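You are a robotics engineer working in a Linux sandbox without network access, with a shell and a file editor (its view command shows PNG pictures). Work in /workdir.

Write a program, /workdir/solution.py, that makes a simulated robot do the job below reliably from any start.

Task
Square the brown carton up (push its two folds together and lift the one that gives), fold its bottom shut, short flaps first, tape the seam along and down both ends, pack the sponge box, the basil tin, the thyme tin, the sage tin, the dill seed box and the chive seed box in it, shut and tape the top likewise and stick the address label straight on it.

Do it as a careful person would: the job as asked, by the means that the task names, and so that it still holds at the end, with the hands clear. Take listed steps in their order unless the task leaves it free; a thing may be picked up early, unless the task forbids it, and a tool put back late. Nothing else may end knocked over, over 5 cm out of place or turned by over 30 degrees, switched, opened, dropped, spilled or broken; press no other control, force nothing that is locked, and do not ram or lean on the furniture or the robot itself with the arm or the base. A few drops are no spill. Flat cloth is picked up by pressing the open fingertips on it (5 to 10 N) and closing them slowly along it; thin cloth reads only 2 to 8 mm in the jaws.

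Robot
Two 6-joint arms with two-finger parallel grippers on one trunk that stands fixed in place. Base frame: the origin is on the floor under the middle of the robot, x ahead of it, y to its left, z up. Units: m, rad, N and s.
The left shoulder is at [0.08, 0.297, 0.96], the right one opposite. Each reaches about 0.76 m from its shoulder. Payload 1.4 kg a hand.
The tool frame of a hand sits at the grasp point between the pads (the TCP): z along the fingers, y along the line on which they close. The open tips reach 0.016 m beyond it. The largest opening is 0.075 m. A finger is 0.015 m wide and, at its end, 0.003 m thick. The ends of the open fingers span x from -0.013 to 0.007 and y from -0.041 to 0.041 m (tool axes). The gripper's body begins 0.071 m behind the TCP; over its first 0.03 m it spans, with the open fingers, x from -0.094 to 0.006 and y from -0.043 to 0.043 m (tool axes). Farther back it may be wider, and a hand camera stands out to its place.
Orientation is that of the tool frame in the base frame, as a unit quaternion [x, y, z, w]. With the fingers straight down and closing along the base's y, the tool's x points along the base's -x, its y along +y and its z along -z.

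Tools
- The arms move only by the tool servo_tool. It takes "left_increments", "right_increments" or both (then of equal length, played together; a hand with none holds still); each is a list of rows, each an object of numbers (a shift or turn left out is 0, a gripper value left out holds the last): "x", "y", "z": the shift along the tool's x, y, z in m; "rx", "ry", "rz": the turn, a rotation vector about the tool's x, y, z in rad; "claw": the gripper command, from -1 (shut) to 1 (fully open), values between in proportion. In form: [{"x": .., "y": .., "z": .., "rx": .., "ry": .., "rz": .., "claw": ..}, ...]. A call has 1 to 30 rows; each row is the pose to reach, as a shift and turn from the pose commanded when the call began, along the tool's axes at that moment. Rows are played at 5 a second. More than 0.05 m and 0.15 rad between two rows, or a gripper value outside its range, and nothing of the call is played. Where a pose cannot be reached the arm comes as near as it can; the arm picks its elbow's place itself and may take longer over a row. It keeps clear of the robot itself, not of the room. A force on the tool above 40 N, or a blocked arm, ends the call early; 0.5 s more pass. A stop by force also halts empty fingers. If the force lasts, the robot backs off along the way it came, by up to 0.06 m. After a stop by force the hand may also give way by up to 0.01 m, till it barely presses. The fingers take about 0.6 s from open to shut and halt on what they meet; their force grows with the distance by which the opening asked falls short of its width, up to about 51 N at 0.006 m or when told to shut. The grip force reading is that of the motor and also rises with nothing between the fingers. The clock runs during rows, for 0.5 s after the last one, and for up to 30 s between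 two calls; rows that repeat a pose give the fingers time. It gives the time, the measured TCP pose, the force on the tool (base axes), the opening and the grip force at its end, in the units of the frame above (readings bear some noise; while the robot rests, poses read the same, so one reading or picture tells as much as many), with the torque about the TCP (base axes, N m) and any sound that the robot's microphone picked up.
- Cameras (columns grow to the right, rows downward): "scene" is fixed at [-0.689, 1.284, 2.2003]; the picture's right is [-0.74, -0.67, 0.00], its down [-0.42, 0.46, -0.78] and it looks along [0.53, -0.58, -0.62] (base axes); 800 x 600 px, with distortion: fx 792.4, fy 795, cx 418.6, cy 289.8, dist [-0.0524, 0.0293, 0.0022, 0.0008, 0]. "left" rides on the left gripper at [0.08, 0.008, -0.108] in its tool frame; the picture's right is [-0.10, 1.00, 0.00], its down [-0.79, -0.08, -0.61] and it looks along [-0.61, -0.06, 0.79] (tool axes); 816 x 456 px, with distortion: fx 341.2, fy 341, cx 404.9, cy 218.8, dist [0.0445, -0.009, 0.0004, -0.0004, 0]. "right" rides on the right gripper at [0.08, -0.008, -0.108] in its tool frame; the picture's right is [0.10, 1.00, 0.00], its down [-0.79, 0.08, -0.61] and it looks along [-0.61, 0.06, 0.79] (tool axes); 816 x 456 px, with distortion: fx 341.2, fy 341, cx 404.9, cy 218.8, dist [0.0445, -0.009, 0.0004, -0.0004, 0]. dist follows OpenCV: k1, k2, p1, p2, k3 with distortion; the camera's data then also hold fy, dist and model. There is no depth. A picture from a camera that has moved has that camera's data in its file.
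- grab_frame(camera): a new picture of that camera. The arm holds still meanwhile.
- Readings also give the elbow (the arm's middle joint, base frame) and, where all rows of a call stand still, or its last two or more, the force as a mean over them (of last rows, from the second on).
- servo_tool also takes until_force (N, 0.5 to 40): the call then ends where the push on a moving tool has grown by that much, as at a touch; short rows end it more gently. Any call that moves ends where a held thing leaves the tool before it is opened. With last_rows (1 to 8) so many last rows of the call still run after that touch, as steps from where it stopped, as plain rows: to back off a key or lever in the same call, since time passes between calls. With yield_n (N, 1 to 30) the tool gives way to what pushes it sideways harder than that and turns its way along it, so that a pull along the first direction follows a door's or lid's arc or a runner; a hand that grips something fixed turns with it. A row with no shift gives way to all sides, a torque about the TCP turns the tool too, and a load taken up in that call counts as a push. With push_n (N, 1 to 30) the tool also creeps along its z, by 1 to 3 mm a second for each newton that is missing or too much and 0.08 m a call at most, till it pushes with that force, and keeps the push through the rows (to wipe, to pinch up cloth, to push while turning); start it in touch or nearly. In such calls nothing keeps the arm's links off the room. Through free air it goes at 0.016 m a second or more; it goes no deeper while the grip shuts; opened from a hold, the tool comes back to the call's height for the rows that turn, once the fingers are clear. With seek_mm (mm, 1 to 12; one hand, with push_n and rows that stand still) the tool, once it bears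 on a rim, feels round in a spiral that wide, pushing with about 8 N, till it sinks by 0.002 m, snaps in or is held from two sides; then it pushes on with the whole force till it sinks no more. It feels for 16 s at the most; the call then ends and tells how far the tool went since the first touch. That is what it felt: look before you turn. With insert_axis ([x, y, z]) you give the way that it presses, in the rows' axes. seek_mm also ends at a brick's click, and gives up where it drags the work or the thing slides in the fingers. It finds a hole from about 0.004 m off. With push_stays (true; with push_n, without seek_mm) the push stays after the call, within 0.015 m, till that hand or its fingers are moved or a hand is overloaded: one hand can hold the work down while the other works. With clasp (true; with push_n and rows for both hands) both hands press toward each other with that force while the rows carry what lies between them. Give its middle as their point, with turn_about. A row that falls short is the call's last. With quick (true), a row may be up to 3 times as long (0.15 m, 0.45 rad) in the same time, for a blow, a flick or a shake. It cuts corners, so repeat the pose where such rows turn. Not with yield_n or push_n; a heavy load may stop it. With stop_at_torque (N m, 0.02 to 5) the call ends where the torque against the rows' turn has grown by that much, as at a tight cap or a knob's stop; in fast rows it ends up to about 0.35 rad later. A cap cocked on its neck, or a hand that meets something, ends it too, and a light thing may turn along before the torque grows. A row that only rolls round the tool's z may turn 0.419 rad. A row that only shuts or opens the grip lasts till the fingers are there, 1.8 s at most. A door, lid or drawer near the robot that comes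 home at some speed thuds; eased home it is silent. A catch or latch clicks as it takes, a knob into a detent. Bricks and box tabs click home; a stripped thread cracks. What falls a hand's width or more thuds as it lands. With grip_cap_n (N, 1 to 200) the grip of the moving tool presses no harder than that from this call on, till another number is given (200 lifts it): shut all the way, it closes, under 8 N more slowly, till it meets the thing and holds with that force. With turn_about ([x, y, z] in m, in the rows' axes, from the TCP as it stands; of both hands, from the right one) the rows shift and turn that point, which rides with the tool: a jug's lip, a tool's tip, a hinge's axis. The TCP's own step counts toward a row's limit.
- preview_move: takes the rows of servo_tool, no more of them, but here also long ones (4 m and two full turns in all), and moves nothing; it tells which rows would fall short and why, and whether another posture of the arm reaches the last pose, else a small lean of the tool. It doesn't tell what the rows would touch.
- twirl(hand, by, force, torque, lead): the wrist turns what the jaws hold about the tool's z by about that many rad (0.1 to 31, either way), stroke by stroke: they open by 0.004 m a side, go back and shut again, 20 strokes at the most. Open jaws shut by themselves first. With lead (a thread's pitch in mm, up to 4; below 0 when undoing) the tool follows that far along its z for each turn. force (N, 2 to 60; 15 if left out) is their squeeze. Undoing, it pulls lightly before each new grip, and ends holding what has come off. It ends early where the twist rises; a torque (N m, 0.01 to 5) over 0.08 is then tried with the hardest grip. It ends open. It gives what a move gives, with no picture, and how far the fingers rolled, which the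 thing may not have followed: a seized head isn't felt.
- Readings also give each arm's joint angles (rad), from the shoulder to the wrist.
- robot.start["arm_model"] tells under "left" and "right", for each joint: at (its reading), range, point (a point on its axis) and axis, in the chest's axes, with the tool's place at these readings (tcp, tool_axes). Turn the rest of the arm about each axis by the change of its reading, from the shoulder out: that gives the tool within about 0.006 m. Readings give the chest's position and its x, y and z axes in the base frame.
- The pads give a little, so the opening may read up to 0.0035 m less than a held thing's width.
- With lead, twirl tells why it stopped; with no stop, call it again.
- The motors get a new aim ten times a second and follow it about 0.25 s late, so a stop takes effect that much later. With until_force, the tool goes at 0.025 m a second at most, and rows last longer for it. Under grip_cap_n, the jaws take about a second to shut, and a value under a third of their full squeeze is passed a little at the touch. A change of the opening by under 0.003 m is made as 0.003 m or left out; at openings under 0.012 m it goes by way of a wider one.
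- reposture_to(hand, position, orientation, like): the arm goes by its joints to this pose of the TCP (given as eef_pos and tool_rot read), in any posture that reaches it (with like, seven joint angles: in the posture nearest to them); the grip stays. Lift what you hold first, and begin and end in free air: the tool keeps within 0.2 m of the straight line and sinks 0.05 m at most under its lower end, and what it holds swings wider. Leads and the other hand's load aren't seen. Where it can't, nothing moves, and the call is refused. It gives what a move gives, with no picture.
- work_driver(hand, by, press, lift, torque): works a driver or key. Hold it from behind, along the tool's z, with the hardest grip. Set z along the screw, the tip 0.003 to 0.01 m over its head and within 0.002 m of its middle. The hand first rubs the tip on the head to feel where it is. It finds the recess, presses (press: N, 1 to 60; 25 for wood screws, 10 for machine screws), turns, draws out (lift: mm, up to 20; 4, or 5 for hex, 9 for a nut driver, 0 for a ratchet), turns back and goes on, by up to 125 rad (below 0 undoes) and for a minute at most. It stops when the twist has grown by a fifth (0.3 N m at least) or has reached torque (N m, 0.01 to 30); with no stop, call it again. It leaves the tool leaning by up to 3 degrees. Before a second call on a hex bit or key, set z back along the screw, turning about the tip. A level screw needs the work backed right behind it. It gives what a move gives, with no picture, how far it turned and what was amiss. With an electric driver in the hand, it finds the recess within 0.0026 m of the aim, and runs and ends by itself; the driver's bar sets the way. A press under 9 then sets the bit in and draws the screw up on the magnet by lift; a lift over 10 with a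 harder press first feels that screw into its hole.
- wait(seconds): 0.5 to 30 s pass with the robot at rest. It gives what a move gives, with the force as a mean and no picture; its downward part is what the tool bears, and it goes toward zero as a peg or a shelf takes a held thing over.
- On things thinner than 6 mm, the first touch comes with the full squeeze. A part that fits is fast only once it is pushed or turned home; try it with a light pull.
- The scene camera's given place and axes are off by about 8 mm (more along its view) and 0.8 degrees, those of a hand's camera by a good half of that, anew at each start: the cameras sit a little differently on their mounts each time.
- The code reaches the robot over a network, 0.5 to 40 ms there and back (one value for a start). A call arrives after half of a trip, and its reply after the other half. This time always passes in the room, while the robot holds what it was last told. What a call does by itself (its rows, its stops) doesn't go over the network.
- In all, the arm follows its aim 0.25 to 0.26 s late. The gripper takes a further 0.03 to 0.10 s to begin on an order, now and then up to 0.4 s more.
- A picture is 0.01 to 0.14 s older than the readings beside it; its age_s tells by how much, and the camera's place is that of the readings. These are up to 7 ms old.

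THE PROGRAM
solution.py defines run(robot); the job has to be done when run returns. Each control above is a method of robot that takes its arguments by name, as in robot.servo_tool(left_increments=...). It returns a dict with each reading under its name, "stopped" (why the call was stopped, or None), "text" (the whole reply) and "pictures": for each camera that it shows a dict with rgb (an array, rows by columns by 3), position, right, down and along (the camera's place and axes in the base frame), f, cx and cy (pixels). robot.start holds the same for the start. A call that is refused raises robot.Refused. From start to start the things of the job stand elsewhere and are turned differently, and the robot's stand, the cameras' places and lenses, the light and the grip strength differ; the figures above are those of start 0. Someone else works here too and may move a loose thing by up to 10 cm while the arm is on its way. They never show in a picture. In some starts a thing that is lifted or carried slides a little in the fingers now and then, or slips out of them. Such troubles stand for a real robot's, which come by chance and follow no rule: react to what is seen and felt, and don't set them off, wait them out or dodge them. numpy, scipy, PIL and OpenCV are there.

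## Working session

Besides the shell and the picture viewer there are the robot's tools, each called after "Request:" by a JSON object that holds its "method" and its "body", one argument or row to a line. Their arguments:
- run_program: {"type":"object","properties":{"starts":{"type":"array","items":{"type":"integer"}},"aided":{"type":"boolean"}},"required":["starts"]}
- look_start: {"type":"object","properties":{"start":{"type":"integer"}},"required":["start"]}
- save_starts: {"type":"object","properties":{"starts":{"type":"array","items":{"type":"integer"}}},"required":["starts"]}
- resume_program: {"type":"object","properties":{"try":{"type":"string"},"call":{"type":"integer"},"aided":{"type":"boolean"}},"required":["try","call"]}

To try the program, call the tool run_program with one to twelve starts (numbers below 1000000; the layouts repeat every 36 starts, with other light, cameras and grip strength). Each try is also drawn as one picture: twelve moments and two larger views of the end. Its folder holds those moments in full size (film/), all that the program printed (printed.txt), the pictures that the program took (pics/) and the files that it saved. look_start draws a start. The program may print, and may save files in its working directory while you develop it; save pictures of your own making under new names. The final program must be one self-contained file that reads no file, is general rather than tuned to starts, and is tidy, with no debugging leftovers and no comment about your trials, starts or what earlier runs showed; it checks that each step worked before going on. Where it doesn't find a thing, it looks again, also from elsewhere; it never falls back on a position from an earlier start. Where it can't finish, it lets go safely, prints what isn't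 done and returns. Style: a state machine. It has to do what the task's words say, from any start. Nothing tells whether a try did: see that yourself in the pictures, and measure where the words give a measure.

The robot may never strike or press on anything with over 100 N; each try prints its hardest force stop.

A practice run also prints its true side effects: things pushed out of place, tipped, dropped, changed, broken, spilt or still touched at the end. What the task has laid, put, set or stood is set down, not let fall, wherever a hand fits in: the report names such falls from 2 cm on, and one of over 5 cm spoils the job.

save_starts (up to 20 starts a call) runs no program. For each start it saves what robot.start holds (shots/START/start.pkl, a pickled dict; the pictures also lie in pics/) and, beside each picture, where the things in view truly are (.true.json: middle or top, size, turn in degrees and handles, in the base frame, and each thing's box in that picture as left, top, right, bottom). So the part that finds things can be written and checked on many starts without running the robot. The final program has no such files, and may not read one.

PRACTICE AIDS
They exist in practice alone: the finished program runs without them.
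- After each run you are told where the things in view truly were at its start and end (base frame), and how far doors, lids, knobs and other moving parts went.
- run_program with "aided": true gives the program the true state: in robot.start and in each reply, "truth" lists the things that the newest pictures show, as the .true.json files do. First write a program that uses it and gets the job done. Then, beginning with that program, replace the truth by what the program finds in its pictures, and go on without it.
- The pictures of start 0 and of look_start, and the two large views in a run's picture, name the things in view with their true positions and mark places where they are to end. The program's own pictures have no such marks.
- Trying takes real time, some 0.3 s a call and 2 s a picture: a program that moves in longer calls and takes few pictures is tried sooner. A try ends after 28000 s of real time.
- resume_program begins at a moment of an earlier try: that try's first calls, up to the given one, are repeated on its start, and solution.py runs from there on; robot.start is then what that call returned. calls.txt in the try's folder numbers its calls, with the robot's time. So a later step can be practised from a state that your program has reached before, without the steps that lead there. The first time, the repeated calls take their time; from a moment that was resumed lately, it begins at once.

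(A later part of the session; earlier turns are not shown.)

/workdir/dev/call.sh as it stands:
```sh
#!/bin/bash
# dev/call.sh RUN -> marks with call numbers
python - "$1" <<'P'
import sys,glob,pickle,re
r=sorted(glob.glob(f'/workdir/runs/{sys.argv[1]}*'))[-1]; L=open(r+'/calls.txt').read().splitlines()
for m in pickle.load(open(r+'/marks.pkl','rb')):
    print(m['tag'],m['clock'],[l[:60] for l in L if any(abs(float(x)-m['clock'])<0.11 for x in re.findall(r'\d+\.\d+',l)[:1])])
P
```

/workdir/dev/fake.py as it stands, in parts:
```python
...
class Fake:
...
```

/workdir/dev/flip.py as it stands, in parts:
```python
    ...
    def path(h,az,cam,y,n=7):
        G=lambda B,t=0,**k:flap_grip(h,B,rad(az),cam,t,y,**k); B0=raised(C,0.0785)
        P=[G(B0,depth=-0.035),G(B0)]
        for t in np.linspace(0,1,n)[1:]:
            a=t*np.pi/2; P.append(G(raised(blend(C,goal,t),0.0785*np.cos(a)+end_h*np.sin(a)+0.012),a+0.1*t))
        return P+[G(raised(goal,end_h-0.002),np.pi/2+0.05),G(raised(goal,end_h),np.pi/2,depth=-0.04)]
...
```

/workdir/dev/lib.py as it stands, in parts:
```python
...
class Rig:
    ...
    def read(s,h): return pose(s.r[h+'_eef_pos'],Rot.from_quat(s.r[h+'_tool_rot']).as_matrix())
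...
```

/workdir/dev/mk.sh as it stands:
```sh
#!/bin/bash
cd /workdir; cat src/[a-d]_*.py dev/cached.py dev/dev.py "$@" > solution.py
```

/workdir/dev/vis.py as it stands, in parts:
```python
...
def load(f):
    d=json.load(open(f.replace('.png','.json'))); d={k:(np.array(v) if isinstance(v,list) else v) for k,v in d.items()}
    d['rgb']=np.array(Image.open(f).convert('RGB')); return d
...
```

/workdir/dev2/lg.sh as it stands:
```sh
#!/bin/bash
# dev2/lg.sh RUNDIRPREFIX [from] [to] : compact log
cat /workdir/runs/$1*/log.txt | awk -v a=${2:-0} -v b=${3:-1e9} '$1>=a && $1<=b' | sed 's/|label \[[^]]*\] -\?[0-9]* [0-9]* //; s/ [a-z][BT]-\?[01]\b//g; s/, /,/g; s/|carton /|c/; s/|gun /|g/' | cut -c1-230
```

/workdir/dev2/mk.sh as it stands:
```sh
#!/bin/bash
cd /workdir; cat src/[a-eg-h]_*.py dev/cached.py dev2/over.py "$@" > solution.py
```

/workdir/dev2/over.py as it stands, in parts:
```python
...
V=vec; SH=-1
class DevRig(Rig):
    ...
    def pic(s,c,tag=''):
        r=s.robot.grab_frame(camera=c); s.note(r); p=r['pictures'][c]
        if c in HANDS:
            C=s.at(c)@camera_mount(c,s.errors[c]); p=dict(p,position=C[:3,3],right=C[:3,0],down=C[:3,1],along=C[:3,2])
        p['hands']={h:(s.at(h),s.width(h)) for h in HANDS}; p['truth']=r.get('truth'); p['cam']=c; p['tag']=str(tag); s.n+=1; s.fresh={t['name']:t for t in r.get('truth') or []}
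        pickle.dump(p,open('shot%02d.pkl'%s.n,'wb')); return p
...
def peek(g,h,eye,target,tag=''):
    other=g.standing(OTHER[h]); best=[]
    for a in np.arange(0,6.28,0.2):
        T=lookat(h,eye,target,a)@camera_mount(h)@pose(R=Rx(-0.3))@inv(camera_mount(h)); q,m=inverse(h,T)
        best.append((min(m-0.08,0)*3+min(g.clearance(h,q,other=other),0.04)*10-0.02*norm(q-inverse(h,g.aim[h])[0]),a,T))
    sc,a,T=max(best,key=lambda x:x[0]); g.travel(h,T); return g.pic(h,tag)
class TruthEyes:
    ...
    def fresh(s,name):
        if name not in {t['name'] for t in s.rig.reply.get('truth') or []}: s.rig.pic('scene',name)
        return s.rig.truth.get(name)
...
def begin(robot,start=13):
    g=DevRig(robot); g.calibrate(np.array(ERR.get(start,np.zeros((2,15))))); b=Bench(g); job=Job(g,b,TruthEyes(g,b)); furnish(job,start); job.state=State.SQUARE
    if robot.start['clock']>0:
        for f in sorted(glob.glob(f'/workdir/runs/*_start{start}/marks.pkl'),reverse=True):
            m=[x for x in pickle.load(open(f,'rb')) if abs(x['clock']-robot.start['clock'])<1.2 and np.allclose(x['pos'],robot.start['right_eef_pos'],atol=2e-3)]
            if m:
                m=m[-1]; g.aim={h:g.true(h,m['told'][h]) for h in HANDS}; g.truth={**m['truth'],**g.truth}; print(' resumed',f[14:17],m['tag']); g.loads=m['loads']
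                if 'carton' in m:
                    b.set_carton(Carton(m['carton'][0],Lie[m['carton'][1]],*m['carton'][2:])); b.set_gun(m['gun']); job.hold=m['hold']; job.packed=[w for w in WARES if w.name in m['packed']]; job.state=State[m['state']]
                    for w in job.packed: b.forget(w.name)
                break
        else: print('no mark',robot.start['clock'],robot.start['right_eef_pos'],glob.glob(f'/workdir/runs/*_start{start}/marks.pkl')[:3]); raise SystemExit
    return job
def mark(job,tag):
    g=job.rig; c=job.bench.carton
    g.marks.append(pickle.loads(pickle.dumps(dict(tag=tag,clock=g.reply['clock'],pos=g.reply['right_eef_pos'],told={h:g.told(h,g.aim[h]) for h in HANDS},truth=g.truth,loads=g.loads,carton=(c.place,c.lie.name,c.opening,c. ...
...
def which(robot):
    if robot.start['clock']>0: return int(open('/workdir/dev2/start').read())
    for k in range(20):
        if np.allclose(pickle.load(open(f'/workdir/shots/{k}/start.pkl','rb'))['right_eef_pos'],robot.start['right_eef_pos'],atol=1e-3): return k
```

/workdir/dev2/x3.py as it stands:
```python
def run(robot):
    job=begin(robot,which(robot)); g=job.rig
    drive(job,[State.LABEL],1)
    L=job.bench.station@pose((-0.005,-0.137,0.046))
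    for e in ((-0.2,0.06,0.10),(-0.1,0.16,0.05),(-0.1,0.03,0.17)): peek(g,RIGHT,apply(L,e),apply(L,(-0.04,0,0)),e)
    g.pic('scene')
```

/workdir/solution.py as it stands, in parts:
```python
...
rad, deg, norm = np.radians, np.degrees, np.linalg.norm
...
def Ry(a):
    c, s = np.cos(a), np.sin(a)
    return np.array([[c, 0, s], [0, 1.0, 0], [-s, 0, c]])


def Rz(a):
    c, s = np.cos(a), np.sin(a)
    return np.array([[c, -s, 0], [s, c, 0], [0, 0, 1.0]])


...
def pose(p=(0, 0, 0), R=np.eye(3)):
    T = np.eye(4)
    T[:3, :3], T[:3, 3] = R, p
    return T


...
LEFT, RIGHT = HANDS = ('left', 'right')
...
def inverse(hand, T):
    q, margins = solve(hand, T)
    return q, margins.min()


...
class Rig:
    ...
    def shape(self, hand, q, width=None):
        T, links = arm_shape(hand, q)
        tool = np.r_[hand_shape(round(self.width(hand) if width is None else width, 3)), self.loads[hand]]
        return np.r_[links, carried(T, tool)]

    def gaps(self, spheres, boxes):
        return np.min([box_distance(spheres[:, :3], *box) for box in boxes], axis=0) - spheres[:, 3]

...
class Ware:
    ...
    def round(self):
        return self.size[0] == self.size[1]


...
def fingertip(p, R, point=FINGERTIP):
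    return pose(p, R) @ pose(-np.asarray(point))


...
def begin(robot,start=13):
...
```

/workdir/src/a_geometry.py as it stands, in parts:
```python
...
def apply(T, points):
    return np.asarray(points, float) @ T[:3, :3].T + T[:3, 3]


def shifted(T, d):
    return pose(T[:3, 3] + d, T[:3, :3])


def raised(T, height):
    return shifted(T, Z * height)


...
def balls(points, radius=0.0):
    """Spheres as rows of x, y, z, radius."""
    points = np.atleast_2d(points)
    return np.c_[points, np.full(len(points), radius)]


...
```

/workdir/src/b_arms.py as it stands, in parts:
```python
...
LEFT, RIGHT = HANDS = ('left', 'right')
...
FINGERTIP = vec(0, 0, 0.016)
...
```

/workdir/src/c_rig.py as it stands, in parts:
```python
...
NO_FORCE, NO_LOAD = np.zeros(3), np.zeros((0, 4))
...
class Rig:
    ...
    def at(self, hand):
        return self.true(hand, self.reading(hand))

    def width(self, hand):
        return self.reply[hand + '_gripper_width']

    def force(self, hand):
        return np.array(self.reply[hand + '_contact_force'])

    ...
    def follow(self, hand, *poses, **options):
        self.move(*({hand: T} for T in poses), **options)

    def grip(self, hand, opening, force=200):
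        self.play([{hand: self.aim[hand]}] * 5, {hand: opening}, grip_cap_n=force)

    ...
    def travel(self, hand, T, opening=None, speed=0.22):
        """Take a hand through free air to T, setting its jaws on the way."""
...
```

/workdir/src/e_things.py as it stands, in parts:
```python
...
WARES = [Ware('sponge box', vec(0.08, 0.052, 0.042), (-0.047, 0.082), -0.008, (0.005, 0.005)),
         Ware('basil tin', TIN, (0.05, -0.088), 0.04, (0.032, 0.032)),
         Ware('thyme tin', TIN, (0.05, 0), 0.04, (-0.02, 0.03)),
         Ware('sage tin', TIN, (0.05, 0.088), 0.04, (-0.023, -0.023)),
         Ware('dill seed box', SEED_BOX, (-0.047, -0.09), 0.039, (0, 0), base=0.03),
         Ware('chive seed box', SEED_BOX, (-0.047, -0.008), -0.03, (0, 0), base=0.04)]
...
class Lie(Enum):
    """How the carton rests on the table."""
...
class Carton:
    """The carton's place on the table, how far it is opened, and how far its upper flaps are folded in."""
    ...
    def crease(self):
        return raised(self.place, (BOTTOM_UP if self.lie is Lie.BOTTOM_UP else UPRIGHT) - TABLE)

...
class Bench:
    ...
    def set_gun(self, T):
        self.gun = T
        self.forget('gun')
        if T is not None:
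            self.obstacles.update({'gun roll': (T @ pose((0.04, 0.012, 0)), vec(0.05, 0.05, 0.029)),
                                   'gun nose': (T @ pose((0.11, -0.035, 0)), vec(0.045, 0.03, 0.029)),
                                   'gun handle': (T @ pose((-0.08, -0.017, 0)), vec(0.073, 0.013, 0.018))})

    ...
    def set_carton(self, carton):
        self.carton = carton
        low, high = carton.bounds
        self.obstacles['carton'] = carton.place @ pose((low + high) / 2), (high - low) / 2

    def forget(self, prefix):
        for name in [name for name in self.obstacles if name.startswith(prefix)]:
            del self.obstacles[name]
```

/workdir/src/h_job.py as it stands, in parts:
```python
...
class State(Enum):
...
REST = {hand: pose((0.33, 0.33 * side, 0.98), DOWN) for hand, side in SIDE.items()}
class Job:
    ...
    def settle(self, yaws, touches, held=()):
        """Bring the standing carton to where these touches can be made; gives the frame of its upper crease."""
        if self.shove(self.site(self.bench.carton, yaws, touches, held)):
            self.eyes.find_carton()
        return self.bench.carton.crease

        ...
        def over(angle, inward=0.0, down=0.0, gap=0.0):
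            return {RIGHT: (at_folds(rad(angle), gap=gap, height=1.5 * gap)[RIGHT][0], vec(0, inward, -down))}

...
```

```bash
cd /workdir; sed -i "s/robot.start\['clock'\])<1.2/robot.start['clock'])<2.5/; s/atol=2e-3)\]/atol=1e-2)]/" dev2/over.py; sed -i "s/m=m\[-1\]; g.aim/m=min(m,key=lambda x:abs(x['clock']-robot.start['clock'])); g.aim/" dev2/over.py; dev2/mk.sh dev2/x3.py; cat > dev2/last.sh <<'P'
#!/bin/bash
# dev2/last.sh N [sm args]: montage of the last N shots of the last run
cd /workdir; R=$(ls runs | tail -1); N=$(ls runs/$R/shot*.pkl | wc -l); K=$1; shift; python dev/sm.py $R $(seq $((N-K+1)) $N) "$@"
P
chmod +x dev2/last.sh
```

```text
(no output)
```

Request:
{"method": "resume_program", "body": {
  "try": "073_start12",
  "call": 266,
  "aided": true
}}

```text
start 12: the program ran to its end; ended at 795 s after 16 calls; force stops 0; side effects: none; picture: runs/075_start12/film.png
truly, at the start (base frame, m): brown carton middle [0.445, 0.09, 0.742], turned -70.0 degrees; sponge box middle [0.6, 0.418, 0.77], turned -86.0 degrees; brown carton inside top [0.404, 0.074, 0.818], turned -70.0 degrees; basil tin middle [0.432, 0.317, 0.765], turned -96.0 degrees; thyme tin middle [0.52, 0.319, 0.765], turned -88.0 degrees; sage tin middle [0.608, 0.321, 0.765], turned -81.0 degrees; dill seed box middle [0.428, 0.414, 0.761], turned -91.0 degrees; chive seed box middle [0.51, 0.416, 0.761], turned -89.0 degrees; address label middle [0.416, -0.467, 0.824], turned -103.0 degrees; brown carton front bottom flap middle [0.362, 0.059, 0.742], turned to 0.0 degrees (shut 90.0, open 0.0); brown carton left bottom flap middle [0.354, 0.093, 0.748], turned to 0.0 degrees (shut 90.0, open 0.0); brown carton back bottom flap middle [0.414,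 -0.082, 0.751], turned to 0.0 degrees (shut 90.0, open 0.0); brown carton left wall middle [0.433, 0.123, 0.748], turned to 2.0 degrees (shut 90.0, open 0.0); goods board middle [0.519, 0.369, 0.744], turned -88.0 degrees; brown carton back wall middle [0.498, -0.051, 0.751], turned to 178.0 degrees (shut 90.0, open 0.0); brown carton left top flap middle [0.513, 0.152, 0.748], turned to 0.0 degrees (shut 90.0, open 0.0)
truly, at the end (base frame, m): brown carton middle [0.484, 0.071, 0.792], turned -46.0 degrees; address label middle [0.416, -0.467, 0.824], turned -103.0 degrees; label feeder middle [0.442, -0.473, 0.786], turned -103.0 degrees; tape board middle [0.437, -0.402, 0.744], turned -103.0 degrees; green tape gun middle [0.452, -0.333, 0.778], turned -12.0 degrees; brown carton left top flap middle [0.38, 0.069, 0.839], turned to 90.0 degrees (shut 90.0, open 0.0); brown carton left wall middle [0.352, 0.096, 0.792], turned to 87.8 degrees (shut 90.0, open 0.0); goods board middle [0.519, 0.369, 0.744], turned -88.0 degrees; brown carton front top flap middle [0.456, 0.045, 0.843], turned to 90.3 degrees (shut 90.0, open 0.0); brown carton back top flap middle [0.405, -0.013, 0.843], turned to 90.2 degrees (shut 90.0, open 0.0); brown carton back wall middle [0.377, -0.04, 0.792], turned to 92.2 degrees (shut 90.0, open 0.0); brown carton right top flap middle [0.481, -0.038, 0.839], turned to 90.7 degrees (shut 90.0, open 0.0); brown carton right wall middle [0.509, -0.064, 0.792], turned to 87.8 degrees (shut 90.0, open 0.0)
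truly, parts that move: brown carton front bottom flap turns from 90 (shut) to 0 (open) degrees: 0 at the start, 0 to 0 on the way, 0 at the end; brown carton left bottom flap turns from 90 (shut) to 0 (open) degrees: 0 at the start, 0 to 0 on the way, 0 at the end; brown carton back bottom flap turns from 90 (shut) to 0 (open) degrees: 0 at the start, 0 to 0 on the way, 0 at the end; brown carton left wall turns from 90 (shut) to 0 (open) degrees: 2 at the start, 2 to 87.8 on the way, 87.8 at the end; brown carton back wall turns from 90 (shut) to 0 (open) degrees: 178 at the start, 92.2 to 178 on the way, 92.2 at the end; brown carton left top flap turns from 90 (shut) to 0 (open) degrees: 0 at the start, 0 to 90 on the way, 90 at the end; brown carton front top flap turns from 90 (shut) to 0 (open) degrees: 90.3 at the start, 90.3 to 90.3 on the way, 90.3 at the end; brown carton back top flap turns from 90 (shut) to 0 (open) degrees: 90.2 at the start, 90.2 to 90.2 on the way, 90.2 at the end
 resumed 073 RETURN_GUN2
MARK RETURN_GUN0 763.9
 gun off [ 8. -4.  0.] 1 0
 gun off [-0.  2.  0.] 1 0
MARK LABEL2 784.4
```

```bash
cd /workdir; dev2/last.sh 4 -c 2 -s 0.9; dev/call.sh 075
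```

```text
RETURN_GUN0 763.9 ['265 763.9 s servo_tool', '266 763.9 s grab_frame']
LABEL2 784.4 ['275 784.4 s servo_tool']
```

View /tmp/m.png

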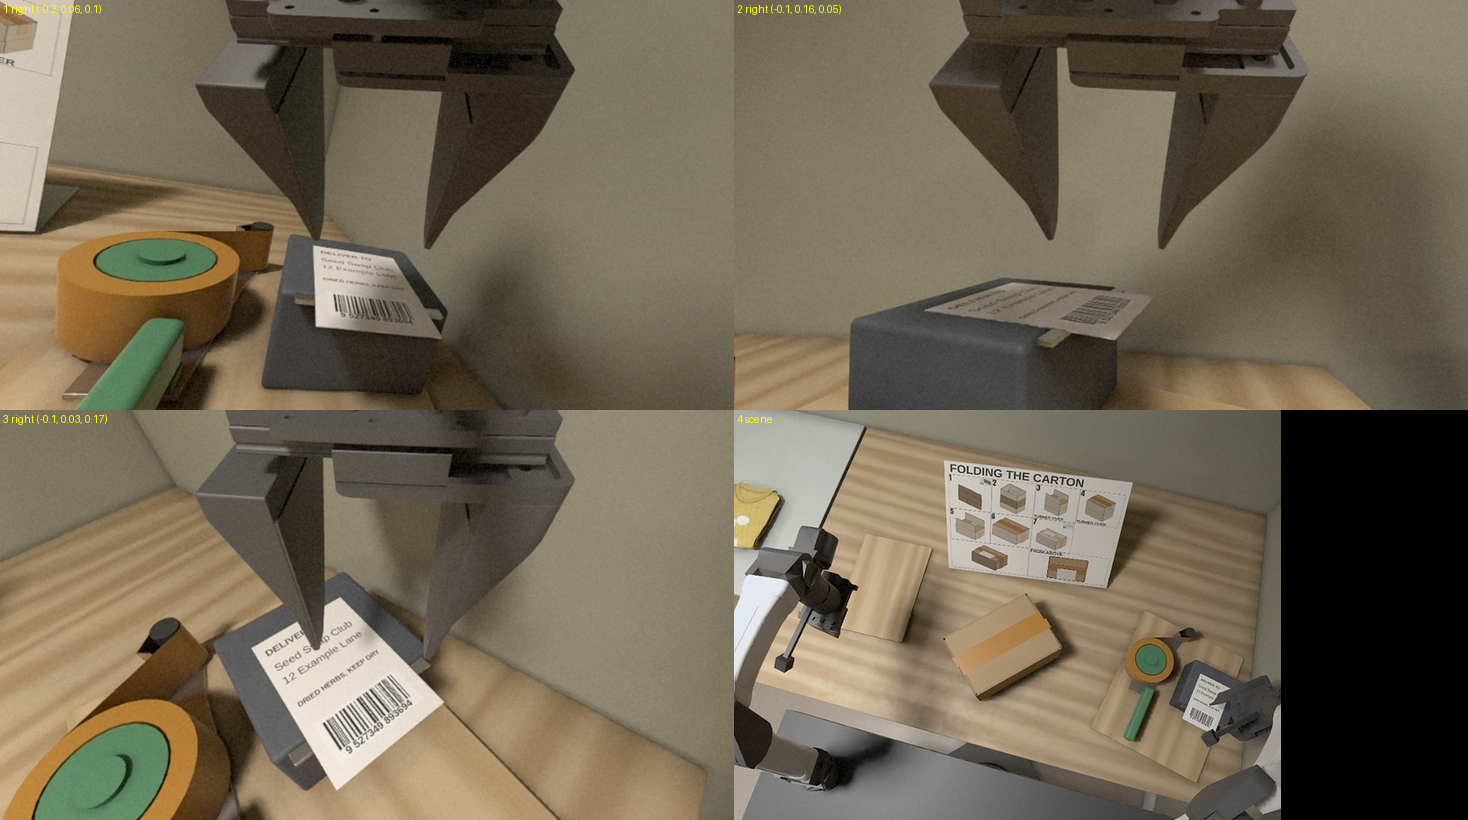

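```bash
cd /workdir; cat > /tmp/t3.py <<'P'
import sys; sys.path.insert(0,'/workdir'); sys.path.insert(0,'/workdir/dev')
from solution import *; import fake
def pinch(yaw,pitch,roll,depth=0.01):
    R=Rz(yaw)@Ry(pitch)@np.column_stack([roll*Y,roll*Z,X]); return fingertip((-0.057+depth,0,0),R,(-0.003,0,0.016))
tab={}
for s in range(20):
    job=begin(fake.Fake(str(s),'0'),s); rig=job.rig; L=job.bench.station@pose((-0.005,-0.137,0.046))
    for k in itertools.product((-30,-15,0,15),(20,30,40,50),(1,-1)):
        ms=[];cs=[]
        for d in (0,0.035):
            T=L@pinch(rad(k[0]),rad(k[1]),k[2])@pose(-Z*d); q,m=inverse(RIGHT,T); ms.append(m); sp=rig.shape(RIGHT,q,0.02)
            cs.append(min((rig.gaps(sp,[b]).min(),n) for n,b in rig.obstacles.items() if n not in('feeder','carton')))
        tab.setdefault(k,[]).append((min(ms),*min(cs)))
for k,v in tab.items():
    m=np.array([x[0] for x in v]); c=np.array([x[1] for x in v]); ok=(m>0.05)&(c>0.005)
    if ok.sum()>8: print(k,ok.sum(),''.join('.' if o else 'x' for o in ok),'m',m.min().round(2),'c',(c.min()*1e3).round(),v[c.argmin()][2])
P
python /tmp/t3.py
```

```text
(-30, 20, -1) 11 .xx.x.x.....xx...xxx m -0.98 c -28.0 stand
(-30, 30, 1) 15 ..x...x.....xx.....x m -0.18 c 1.0 stand
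(-30, 30, -1) 16 ..x..........x....xx m -0.14 c -6.0 stand
(-30, 40, 1) 19 ..x................. m -0.0 c 24.0 stand
(-30, 40, -1) 19 ..x................. m 0.03 c 14.0 stand
(-30, 50, 1) 20 .................... m 0.05 c 33.0 stand
(-30, 50, -1) 20 .................... m 0.22 c 40.0 stand
(-15, 20, 1) 9 .xx...xx....xxx.xxxx m -0.52 c -34.0 stand
(-15, 30, 1) 15 ..x...x.....xx.....x m -0.02 c -4.0 stand
(-15, 30, -1) 15 ..x...x.....xx.....x m -0.21 c -3.0 stand
(-15, 40, 1) 20 .................... m 0.12 c 27.0 stand
(-15, 40, -1) 18 ..x...............x. m -0.03 c 24.0 stand
(-15, 50, 1) 20 .................... m 0.3 c 36.0 wall
(-15, 50, -1) 19 ..................x. m 0.01 c 38.0 wall
(0, 20, 1) 12 ..x.x.x.....xx..x.xx m -0.04 c -32.0 stand
(0, 20, -1) 9 .xx...xx....xxx.xxxx m -0.59 c -34.0 stand
(0, 30, 1) 16 ..x.x............xx. m 0.12 c -16.0 wall
(0, 30, -1) 10 .xx.x.x.....xx.x.xxx m -0.42 c 1.0 stand
(0, 40, 1) 17 ....x............xx. m 0.26 c -12.0 wall
(0, 40, -1) 11 xxx.x........x.x.xxx m -0.42 c 13.0 wall
(0, 50, 1) 19 ..................x. m 0.44 c -6.0 wall
(0, 50, -1) 11 xxx.x........x.x.xxx m -0.39 c 17.0 wall
```

```bash
cd /workdir; cat > dev2/x4.py <<'P'
def pinch(yaw,pitch,roll=1,depth=0.012):
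    R=Ry(pitch)@Rz(yaw)@np.column_stack([roll*Y,roll*Z,X]); return fingertip((-0.057+depth,0,0),R,(-0.003,0,0.016))
def lab(g,tag):
    g.pic(RIGHT,tag); t=g.fresh.get('address label') if not g.fake else None
    print(tag,t and {k:t[k] for k in t if k not in('name',)},'F',g.force(RIGHT),'w',g.width(RIGHT))
def run(robot):
    job=begin(robot,which(robot)); g=job.rig
    job.settle((-10,0),[{RIGHT:(pose((-0.034,0,0.01),Rz(np.pi/2))@pinch(rad(-15),rad(40)),NO_FORCE)}]); g.travel(LEFT,REST[LEFT]); mark(job,'shoved')
    L=job.bench.station@pose((-0.005,-0.137,0.046)); T=L@pinch(rad(-18),rad(40))
    g.travel(RIGHT,shifted(T,L[:3,:3]@V(-0.03,0,0.004)),0.024); lab(g,'pre')
    g.follow(RIGHT,T,speed=0.04,dwell=1); lab(g,'in')
    g.grip(RIGHT,0); lab(g,'shut'); mark(job,'pinched')
    for d in ((0,0,0.015),(-0.003,0,0.035),(-0.01,0,0.07),(-0.02,0,0.11)):
        g.follow(RIGHT,shifted(T,L[:3,:3]@V(*d)),speed=0.03,dwell=1); lab(g,d)
    mark(job,'lifted'); g.pic('scene')
P
dev2/mk.sh dev2/x4.py; python dev/fake.py 075_start12 LABEL2
```

```text
 resumed 075 LABEL2
 at UPRIGHT [0.428 0.018] 0.0
MARK shoved 800.0
pre None F [0 0 0] w 0.024
  gap right ('feeder', -12) run 1509
in None F [0 0 0] w 0.024
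  gap right ('feeder', -12) run 1510
shut None F [0 0 0] w 0.0
MARK pinched 808.9
  gap right ('feeder', -2) run 1512
(0, 0, 0.015) None F [0 0 0] w 0.0
(-0.003, 0, 0.035) None F [0 0 0] w 0.0
(-0.01, 0, 0.07) None F [0 0 0] w 0.0
(-0.02, 0, 0.11) None F [0 0 0] w 0.0
MARK lifted 815.7
clock 815.6999999999998 cpu 0.7752318382263184
```

Request:
{"method": "resume_program", "body": {
  "try": "075_start12",
  "call": 275,
  "aided": true
}}

```text
start 12: the program crashed; ended at 810 s after 12 calls; force stops 1, the hardest at 40 N; side effects: pa label is still touched; picture: runs/076_start12/film.png
truly, at the start (base frame, m): brown carton middle [0.445, 0.09, 0.742], turned -70.0 degrees; sponge box middle [0.6, 0.418, 0.77], turned -86.0 degrees; brown carton inside top [0.404, 0.074, 0.818], turned -70.0 degrees; basil tin middle [0.432, 0.317, 0.765], turned -96.0 degrees; thyme tin middle [0.52, 0.319, 0.765], turned -88.0 degrees; sage tin middle [0.608, 0.321, 0.765], turned -81.0 degrees; dill seed box middle [0.428, 0.414, 0.761], turned -91.0 degrees; chive seed box middle [0.51, 0.416, 0.761], turned -89.0 degrees; address label middle [0.416, -0.467, 0.824], turned -103.0 degrees; brown carton front bottom flap middle [0.362, 0.059, 0.742], turned to 0.0 degrees (shut 90.0, open 0.0); brown carton left bottom flap middle [0.354, 0.093, 0.748], turned to 0.0 degrees (shut 90.0, open 0.0); brown carton back bottom flap middle [0.414, -0.082, 0.751], turned to 0.0 degrees (shut 90.0, open 0.0); brown carton left wall middle [0.433, 0.123, 0.748], turned to 2.0 degrees (shut 90.0, open 0.0); goods board middle [0.519, 0.369, 0.744], turned -88.0 degrees; brown carton back wall middle [0.498, -0.051, 0.751], turned to 178.0 degrees (shut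 90.0, open 0.0); brown carton left top flap middle [0.513, 0.152, 0.748], turned to 0.0 degrees (shut 90.0, open 0.0)
truly, at the end (base frame, m): brown carton middle [0.505, 0.024, 0.792], turned -88.0 degrees; address label middle [0.43, -0.468, 0.836], turned -98.0 degrees; label feeder middle [0.443, -0.473, 0.786], turned -103.0 degrees; tape board middle [0.437, -0.402, 0.744], turned -103.0 degrees; green tape gun middle [0.453, -0.333, 0.778], turned -12.0 degrees; brown carton left wall middle [0.425, 0.13, 0.792], turned to 87.8 degrees (shut 90.0, open 0.0); brown carton left top flap middle [0.428, 0.092, 0.839], turned to 90.0 degrees (shut 90.0, open 0.0); goods board middle [0.519, 0.369, 0.744], turned -88.0 degrees; brown carton back top flap middle [0.39, 0.015, 0.843], turned to 90.1 degrees (shut 90.0, open 0.0); brown carton front top flap middle [0.467, 0.023, 0.843], turned to 90.3 degrees (shut 90.0, open 0.0); brown carton right wall middle [0.431, -0.093, 0.792], turned to 87.8 degrees (shut 90.0, open 0.0); brown carton back wall middle [0.352, 0.014, 0.792], turned to 92.2 degrees (shut 90.0, open 0.0); brown carton right top flap middle [0.429, -0.055, 0.839], turned to 90.6 degrees (shut 90.0, open 0.0)
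truly, parts that move: brown carton front bottom flap turns from 90 (shut) to 0 (open) degrees: 0 at the start, 0 to 0 on the way, 0 at the end; brown carton left bottom flap turns from 90 (shut) to 0 (open) degrees: 0 at the start, 0 to 0 on the way, 0 at the end; brown carton back bottom flap turns from 90 (shut) to 0 (open) degrees: 0 at the start, 0 to 0 on the way, 0 at the end; brown carton left wall turns from 90 (shut) to 0 (open) degrees: 2 at the start, 2 to 87.8 on the way, 87.8 at the end; brown carton back wall turns from 90 (shut) to 0 (open) degrees: 178 at the start, 92.2 to 178 on the way, 92.2 at the end; brown carton left top flap turns from 90 (shut) to 0 (open) degrees: 0 at the start, 0 to 90 on the way, 90 at the end; brown carton front top flap turns from 90 (shut) to 0 (open) degrees: 90.3 at the start, 90.3 to 90.3 on the way, 90.3 at the end; brown carton back top flap turns from 90 (shut) to 0 (open) degrees: 90.2 at the start, 90.1 to 90.2 on the way, 90.1 at the end
 resumed 075 LABEL2
  centre check [-0.  1.]
 seen UPRIGHT [0.429 0.018] 2.0 off [1. 0.] open 88.0 [90. 90. 90. 91.]
MARK shoved 802.1
pre {'centre': [0.416, -0.467, 0.824], 'size': [0.076, 0.114, 0.0], 'yaw': -103.0, 'tilt': 0, 'foot_top_z': [0.823, 0.825]} F [ 2.   0.2 -3.1] w 0.0239
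in {'centre': [0.416, -0.467, 0.824], 'size': [0.076, 0.114, 0.0], 'yaw': -103.0, 'tilt': 0, 'foot_top_z': [0.823, 0.825]} F [-3.  -0.1  1. ] w 0.0239
Traceback (most recent call last):
  File "solution.py", line 1510, in run
    g.grip(RIGHT,0); lab(g,'shut'); mark(job,'pinched')
    ~~~~~~^^^^^^^^^
  File "solution.py", line 1396, in grip
    Rig.grip(s,h,opening,**k); f=sys._getframe(1)
    ~~~~~~~~^^^^^^^^^^^^^^^^^
  File "solution.py", line 368, in grip
    self.play([{hand: self.aim[hand]}] * 5, {hand: opening}, grip_cap_n=force)
    ~~~~~~~~~^^^^^^^^^^^^^^^^^^^^^^^^^^^^^^^^^^^^^^^^^^^^^^^^^^^^^^^^^^^^^^^^^
  File "solution.py", line 1391, in play
    try: Rig.play(s,rows,*a,**k)
         ~~~~~~~~^^^^^^^^^^^^^^^
  File "solution.py", line 351, in play
    raise (Slipped if 'left the tool' in (stopped or '') else Trouble)(stopped or 'a pose was out of reach')
<run_path>.Trouble: stopped in row 2 (right hand): the force on the tool passed its limit at 40 N (the readings are from after the stop); the commanded pose is now the measured one
```

```bash
cd /workdir; dev2/last.sh 8 -c 3 -s 0.62; dev/call.sh 076
```

```text
shoved 802.1 ['282 802.1 s servo_tool']Traceback (most recent call last):
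  File "/workdir/dev/sm.py", line 13, in <module>
    p=shot(run,k); im=Image.fromarray((255*(p['rgb']/255.)**a.g).astype('uint8'))
  File "/workdir/dev/vis.py", line 28, in shot
    def shot(run,k): return pickle.load(open(f'/workdir/runs/{run}/shot{k:02d}.pkl','rb'))
                                        ~~~~^^^^^^^^^^^^^^^^^^^^^^^^^^^^^^^^^^^^^^^^^^^^^
FileNotFoundError: [Errno 2] No such file or directory: '/workdir/runs/076_start12/shot-4.pkl'
```

View /tmp/m.png

```text
The path /tmp/m.png does not exist. Please provide a valid path.
```

```bash
cd /workdir; cat runs/076_start12/log.txt | tail -3 | sed 's/.*|label/label/'; dev2/last.sh 2 -c 2 -s 0.8; python - <<'P'
from PIL import Image
a=Image.open('/tmp/m.png'); b=Image.open('/workdir/runs/076_start12/film.png').crop((0,600,1280,1000))
W=Image.new('RGB',(max(a.width,b.width),a.height+b.height)); W.paste(a,(0,0)); W.paste(b,(0,a.height)); W.save('/tmp/m.png')
P
```

```text
label [0.416, -0.467, 0.824] -103 0 l[330, 331, 963]F[1, -1, -1]w0 r[345, -447, 828]F[2, 0, -3]w24
label [0.416, -0.467, 0.824] -103 0 l[331, 331, 964]F[0, -1, 0]w0 r[373, -453, 823]F[-3, 0, 1]w24
label [0.43, -0.468, 0.836] -98 3 l[330, 331, 963]F[0, -1, 0]w0 r[381, -461, 839]F[1, 0, 1]w0 STOP stopped in row 2 (right hand): the force on the tool passed its limit at 40 N (the readings are from after the stop); the commanded pose is now the measured one
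```

View /tmp/m.png

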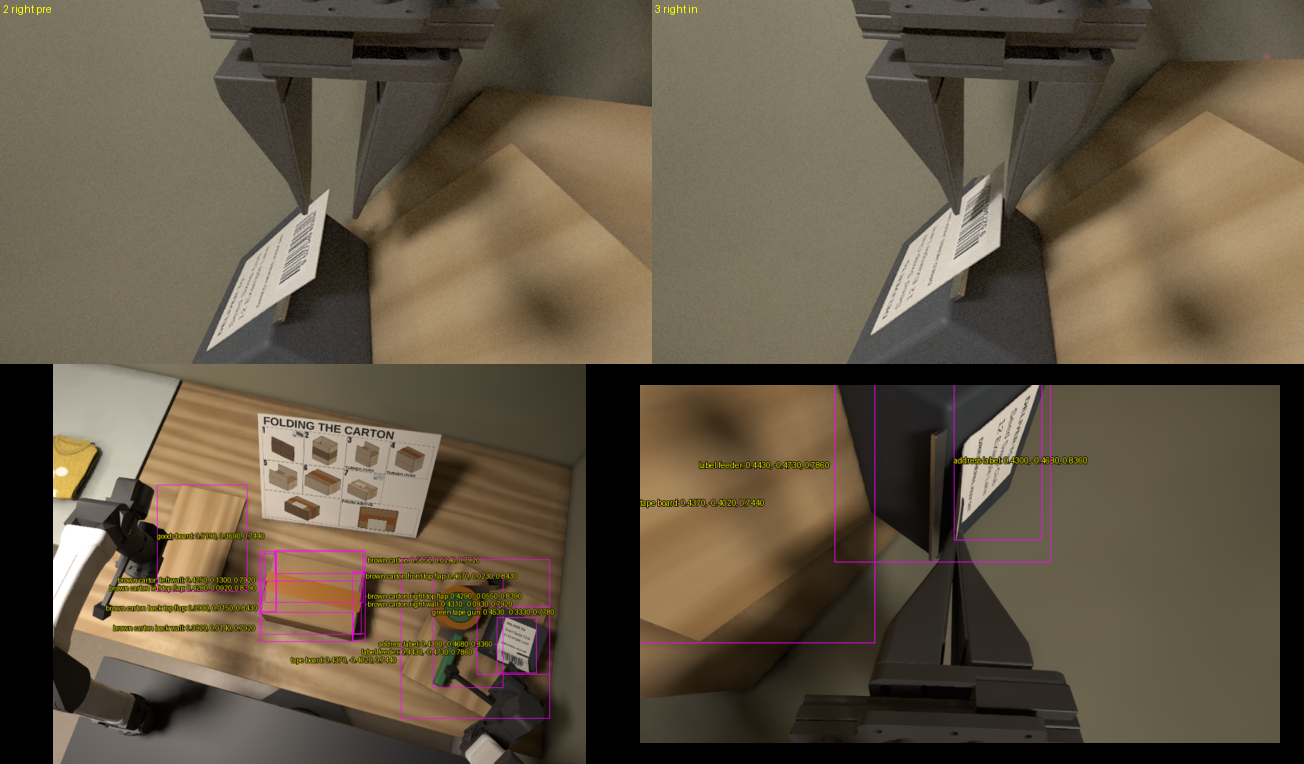

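```bash
cd /workdir; python - <<'P'
s=open('dev2/over.py').read()
s=s.replace("        else: print('no mark'","""        else:
            f=sorted(glob.glob(f'/workdir/runs/*_start{start}/marks.pkl'))[-1]; m=[x for x in pickle.load(open(f,'rb')) if x['clock']<robot.start['clock']][-1]; g.truth={**m['truth'],**g.truth}
            b.set_carton(Carton(m['carton'][0],Lie[m['carton'][1]],*m['carton'][2:])); b.set_gun(m['gun']); job.packed=[w for w in WARES if w.name in m['packed']]; job.state=State[m['state']]
            for w in job.packed: b.forget(w.name)
            print('no mark'""").replace("[:3]); raise SystemExit","[:0])")
open('dev2/over.py','w').write(s)
s=open('dev2/x4.py').read()
s=s[:s.index("def run")]
open('dev2/lab.py','w').write(s)
P
cat > dev2/x5.py <<'P'
def run(robot):
    job=begin(robot,which(robot)); g=job.rig; T=g.aim[RIGHT]; lab(g,'start')
    g.follow(RIGHT,raised(T,0.03),speed=0.03,dwell=1); lab(g,'up')
    g.follow(RIGHT,raised(T,0.1),speed=0.05,dwell=1); lab(g,'up')
    T=job.bench.carton.crease@pose((-0.034,-0.02,0.09),Rz(np.pi/2))@pinch(rad(-18),rad(40)); g.loads[RIGHT]=balls([(0,0,0.06)],0.06); g.travel(RIGHT,T,speed=0.12); lab(g,'over'); mark(job,'over')
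    c=apply(g.at(RIGHT),FINGERTIP)
    for e in ((-0.16,0.05,0.03),(0.05,0.2,0.12),(0.15,0.08,0.0)): peek(g,LEFT,c+e,c+(0,0.02,0),e)
P
dev2/mk.sh dev2/lab.py dev2/x5.py; tail -2 runs/076_start12/calls.txt
```

```text
286 808.7 s grab_frame
287 809.7 s servo_tool
```

Request:
{"method": "resume_program", "body": {
  "try": "076_start12",
  "call": 287,
  "aided": true
}}

```text
start 12: the program ran to its end; ended at 836 s after 14 calls; force stops 1, the hardest at 40 N; side effects: pa label is still touched; picture: runs/077_start12/film.png
truly, at the start (base frame, m): brown carton middle [0.445, 0.09, 0.742], turned -70.0 degrees; sponge box middle [0.6, 0.418, 0.77], turned -86.0 degrees; brown carton inside top [0.404, 0.074, 0.818], turned -70.0 degrees; basil tin middle [0.432, 0.317, 0.765], turned -96.0 degrees; thyme tin middle [0.52, 0.319, 0.765], turned -88.0 degrees; sage tin middle [0.608, 0.321, 0.765], turned -81.0 degrees; dill seed box middle [0.428, 0.414, 0.761], turned -91.0 degrees; chive seed box middle [0.51, 0.416, 0.761], turned -89.0 degrees; address label middle [0.416, -0.467, 0.824], turned -103.0 degrees; brown carton front bottom flap middle [0.362, 0.059, 0.742], turned to 0.0 degrees (shut 90.0, open 0.0); brown carton left bottom flap middle [0.354, 0.093, 0.748], turned to 0.0 degrees (shut 90.0, open 0.0); brown carton back bottom flap middle [0.414, -0.082, 0.751], turned to 0.0 degrees (shut 90.0, open 0.0); brown carton left wall middle [0.433, 0.123, 0.748], turned to 2.0 degrees (shut 90.0, open 0.0); goods board middle [0.519, 0.369, 0.744], turned -88.0 degrees; brown carton back wall middle [0.498, -0.051, 0.751], turned to 178.0 degrees (shut 90.0, open 0.0); brown carton left top flap middle [0.513,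 0.152, 0.748], turned to 0.0 degrees (shut 90.0, open 0.0)
truly, at the end (base frame, m): brown carton middle [0.505, 0.024, 0.792], turned -88.0 degrees; address label middle [0.391, -0.016, 0.898], turned 7.0 degrees; brown carton right top flap middle [0.429, -0.055, 0.839], turned to 90.6 degrees (shut 90.0, open 0.0); brown carton back top flap middle [0.39, 0.015, 0.843], turned to 90.1 degrees (shut 90.0, open 0.0); brown carton front top flap middle [0.467, 0.023, 0.843], turned to 90.3 degrees (shut 90.0, open 0.0); brown carton right wall middle [0.431, -0.093, 0.792], turned to 87.8 degrees (shut 90.0, open 0.0); brown carton left top flap middle [0.428, 0.092, 0.839], turned to 90.0 degrees (shut 90.0, open 0.0); brown carton back wall middle [0.352, 0.014, 0.792], turned to 92.2 degrees (shut 90.0, open 0.0); brown carton right bottom flap middle [0.429, -0.055, 0.745], turned to 89.7 degrees (shut 90.0, open 0.0); brown carton left wall middle [0.425, 0.13, 0.792], turned to 87.8 degrees (shut 90.0, open 0.0); green tape gun middle [0.453, -0.333, 0.778], turned -12.0 degrees; carton leaflet middle [0.733, 0.021, 0.873], turned -83.0 degrees; tape board middle [0.437, -0.402, 0.744], turned -103.0 degrees; label feeder middle [0.443, -0.473, 0.786], turned -103.0 degrees
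truly, parts that move: brown carton front bottom flap turns from 90 (shut) to 0 (open) degrees: 0 at the start, 0 to 0 on the way, 0 at the end; brown carton left bottom flap turns from 90 (shut) to 0 (open) degrees: 0 at the start, 0 to 0 on the way, 0 at the end; brown carton back bottom flap turns from 90 (shut) to 0 (open) degrees: 0 at the start, 0 to 0 on the way, 0 at the end; brown carton left wall turns from 90 (shut) to 0 (open) degrees: 2 at the start, 2 to 87.8 on the way, 87.8 at the end; brown carton back wall turns from 90 (shut) to 0 (open) degrees: 178 at the start, 92.2 to 178 on the way, 92.2 at the end; brown carton left top flap turns from 90 (shut) to 0 (open) degrees: 0 at the start, 0 to 90 on the way, 90 at the end; brown carton right wall turns from 90 (shut) to 0 (open) degrees: 87.8 at the start, 87.8 to 87.8 on the way, 87.8 at the end; brown carton right top flap turns from 90 (shut) to 0 (open) degrees: 90.7 at the start, 90.6 to 90.7 on the way, 90.6 at the end
no mark 809.7 [0.3699, -0.4576, 0.8577] []
start {'centre': [0.43, -0.468, 0.836], 'size': [0.076, 0.114, 0.0], 'yaw': -98.0, 'tilt': 3, 'foot_top_z': [0.824, 0.848]} F [1.1 1.4 1.6] w 0.0
up {'centre': [0.424, -0.465, 0.848], 'size': [0.076, 0.114, 0.0], 'yaw': -98.0, 'tilt': 23, 'foot_top_z': [0.824, 0.872]} F [ 0.7  0.7 -3.3] w 0.0
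up {'centre': [0.414, -0.463, 0.899], 'size': [0.076, 0.114, 0.0], 'yaw': -98.0, 'tilt': 49, 'foot_top_z': [0.857, 0.942]} F [ 0.9 -0.5 -2.8] w 0.0
over {'centre': [0.391, -0.016, 0.898], 'size': [0.076, 0.114, 0.0], 'yaw': 7.0, 'tilt': 50, 'foot_top_z': [0.853, 0.942]} F [0.3 0.4 0.7] w 0.0
MARK over 822.7
```

```bash
cd /workdir; python dev/sm.py 077 1 2 4 5 6 7 -c 2 -s 0.8
```

```text
(no output)
```

View /tmp/m.png

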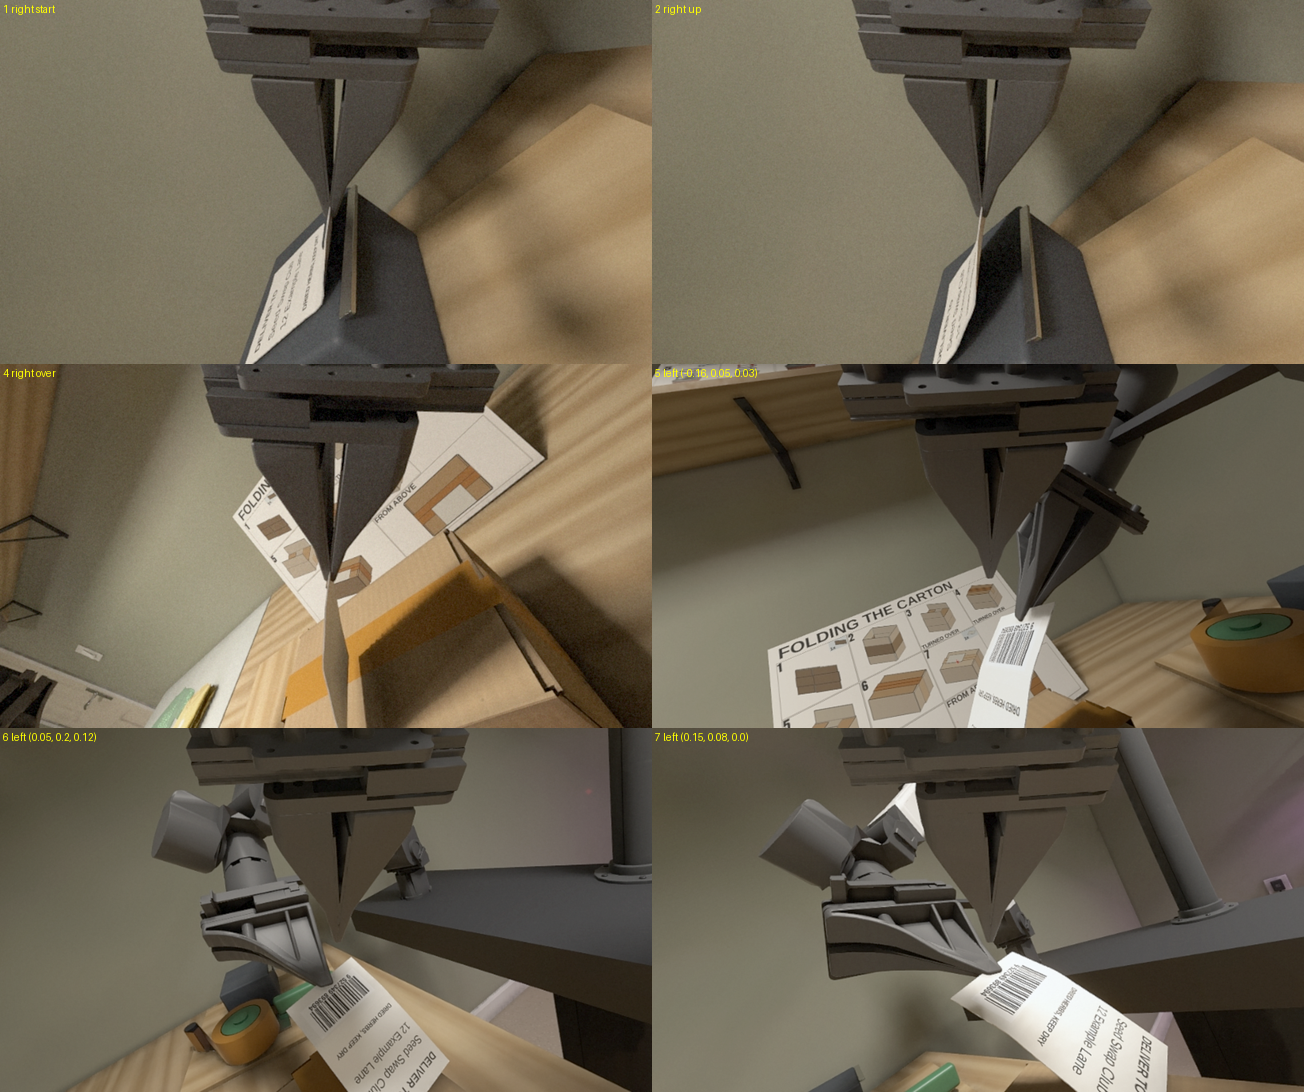

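```bash
cd /workdir; dev/call.sh 077; cat > dev2/x6.py <<'P'
def see(g,tag):
    g.pic(LEFT,tag); t=g.fresh.get('address label') if not g.fake else None
    print(tag,t and [t[k] for k in ('centre','yaw','tilt','foot_top_z')],'F',g.force(RIGHT),'tip',apply(g.at(RIGHT),FINGERTIP))
def run(robot):
    job=begin(robot,which(robot)); g=job.rig; B=job.bench.carton.crease; g.loads[RIGHT]=NO_LOAD
    F=B@pose((-0.034,0,0.003),Rz(np.pi/2))
    def hold(a,p,up=0,L=0.102): return F@pose((0.057-L*np.cos(rad(a)),0,L*np.sin(rad(a))+up),Rz(rad(-5)))@pose((0.045,0,0))@pinch(rad(-18),rad(p))
    peek(g,LEFT,apply(F,(0.1,0.13,0.08)),apply(F,(0,0,0.02)),'look')
    g.follow(RIGHT,hold(50,40,0.012),speed=0.05,dwell=1); see(g,'above')
    for a,p,up in ((50,40,0),(40,36,-0.003),(25,32,-0.003),(12,30,-0.002),(4,28,0)):
        g.follow(RIGHT,hold(a,p,up),speed=0.04,dwell=1); see(g,a)
    mark(job,'laid')
    g.grip(RIGHT,0.006); see(g,'open')
    T=g.aim[RIGHT]; g.follow(RIGHT,shifted(T,F[:3,:3]@V(-0.025,0,0)),speed=0.03,dwell=1); see(g,'out')
    g.follow(RIGHT,shifted(T,F[:3,:3]@V(-0.05,0,0.03)),speed=0.05,dwell=1); see(g,'away'); mark(job,'away')
P
dev2/mk.sh dev2/lab.py dev2/x6.py; python dev/fake.py 077_start12 over | grep -v None
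```

```text
over 822.7 ['294 822.7 s servo_tool', '295 822.7 s grab_frame']
 resumed 077 over
MARK laid 833.6
MARK away 838.3
clock 838.3000000000001 cpu 0.18159174919128418
```

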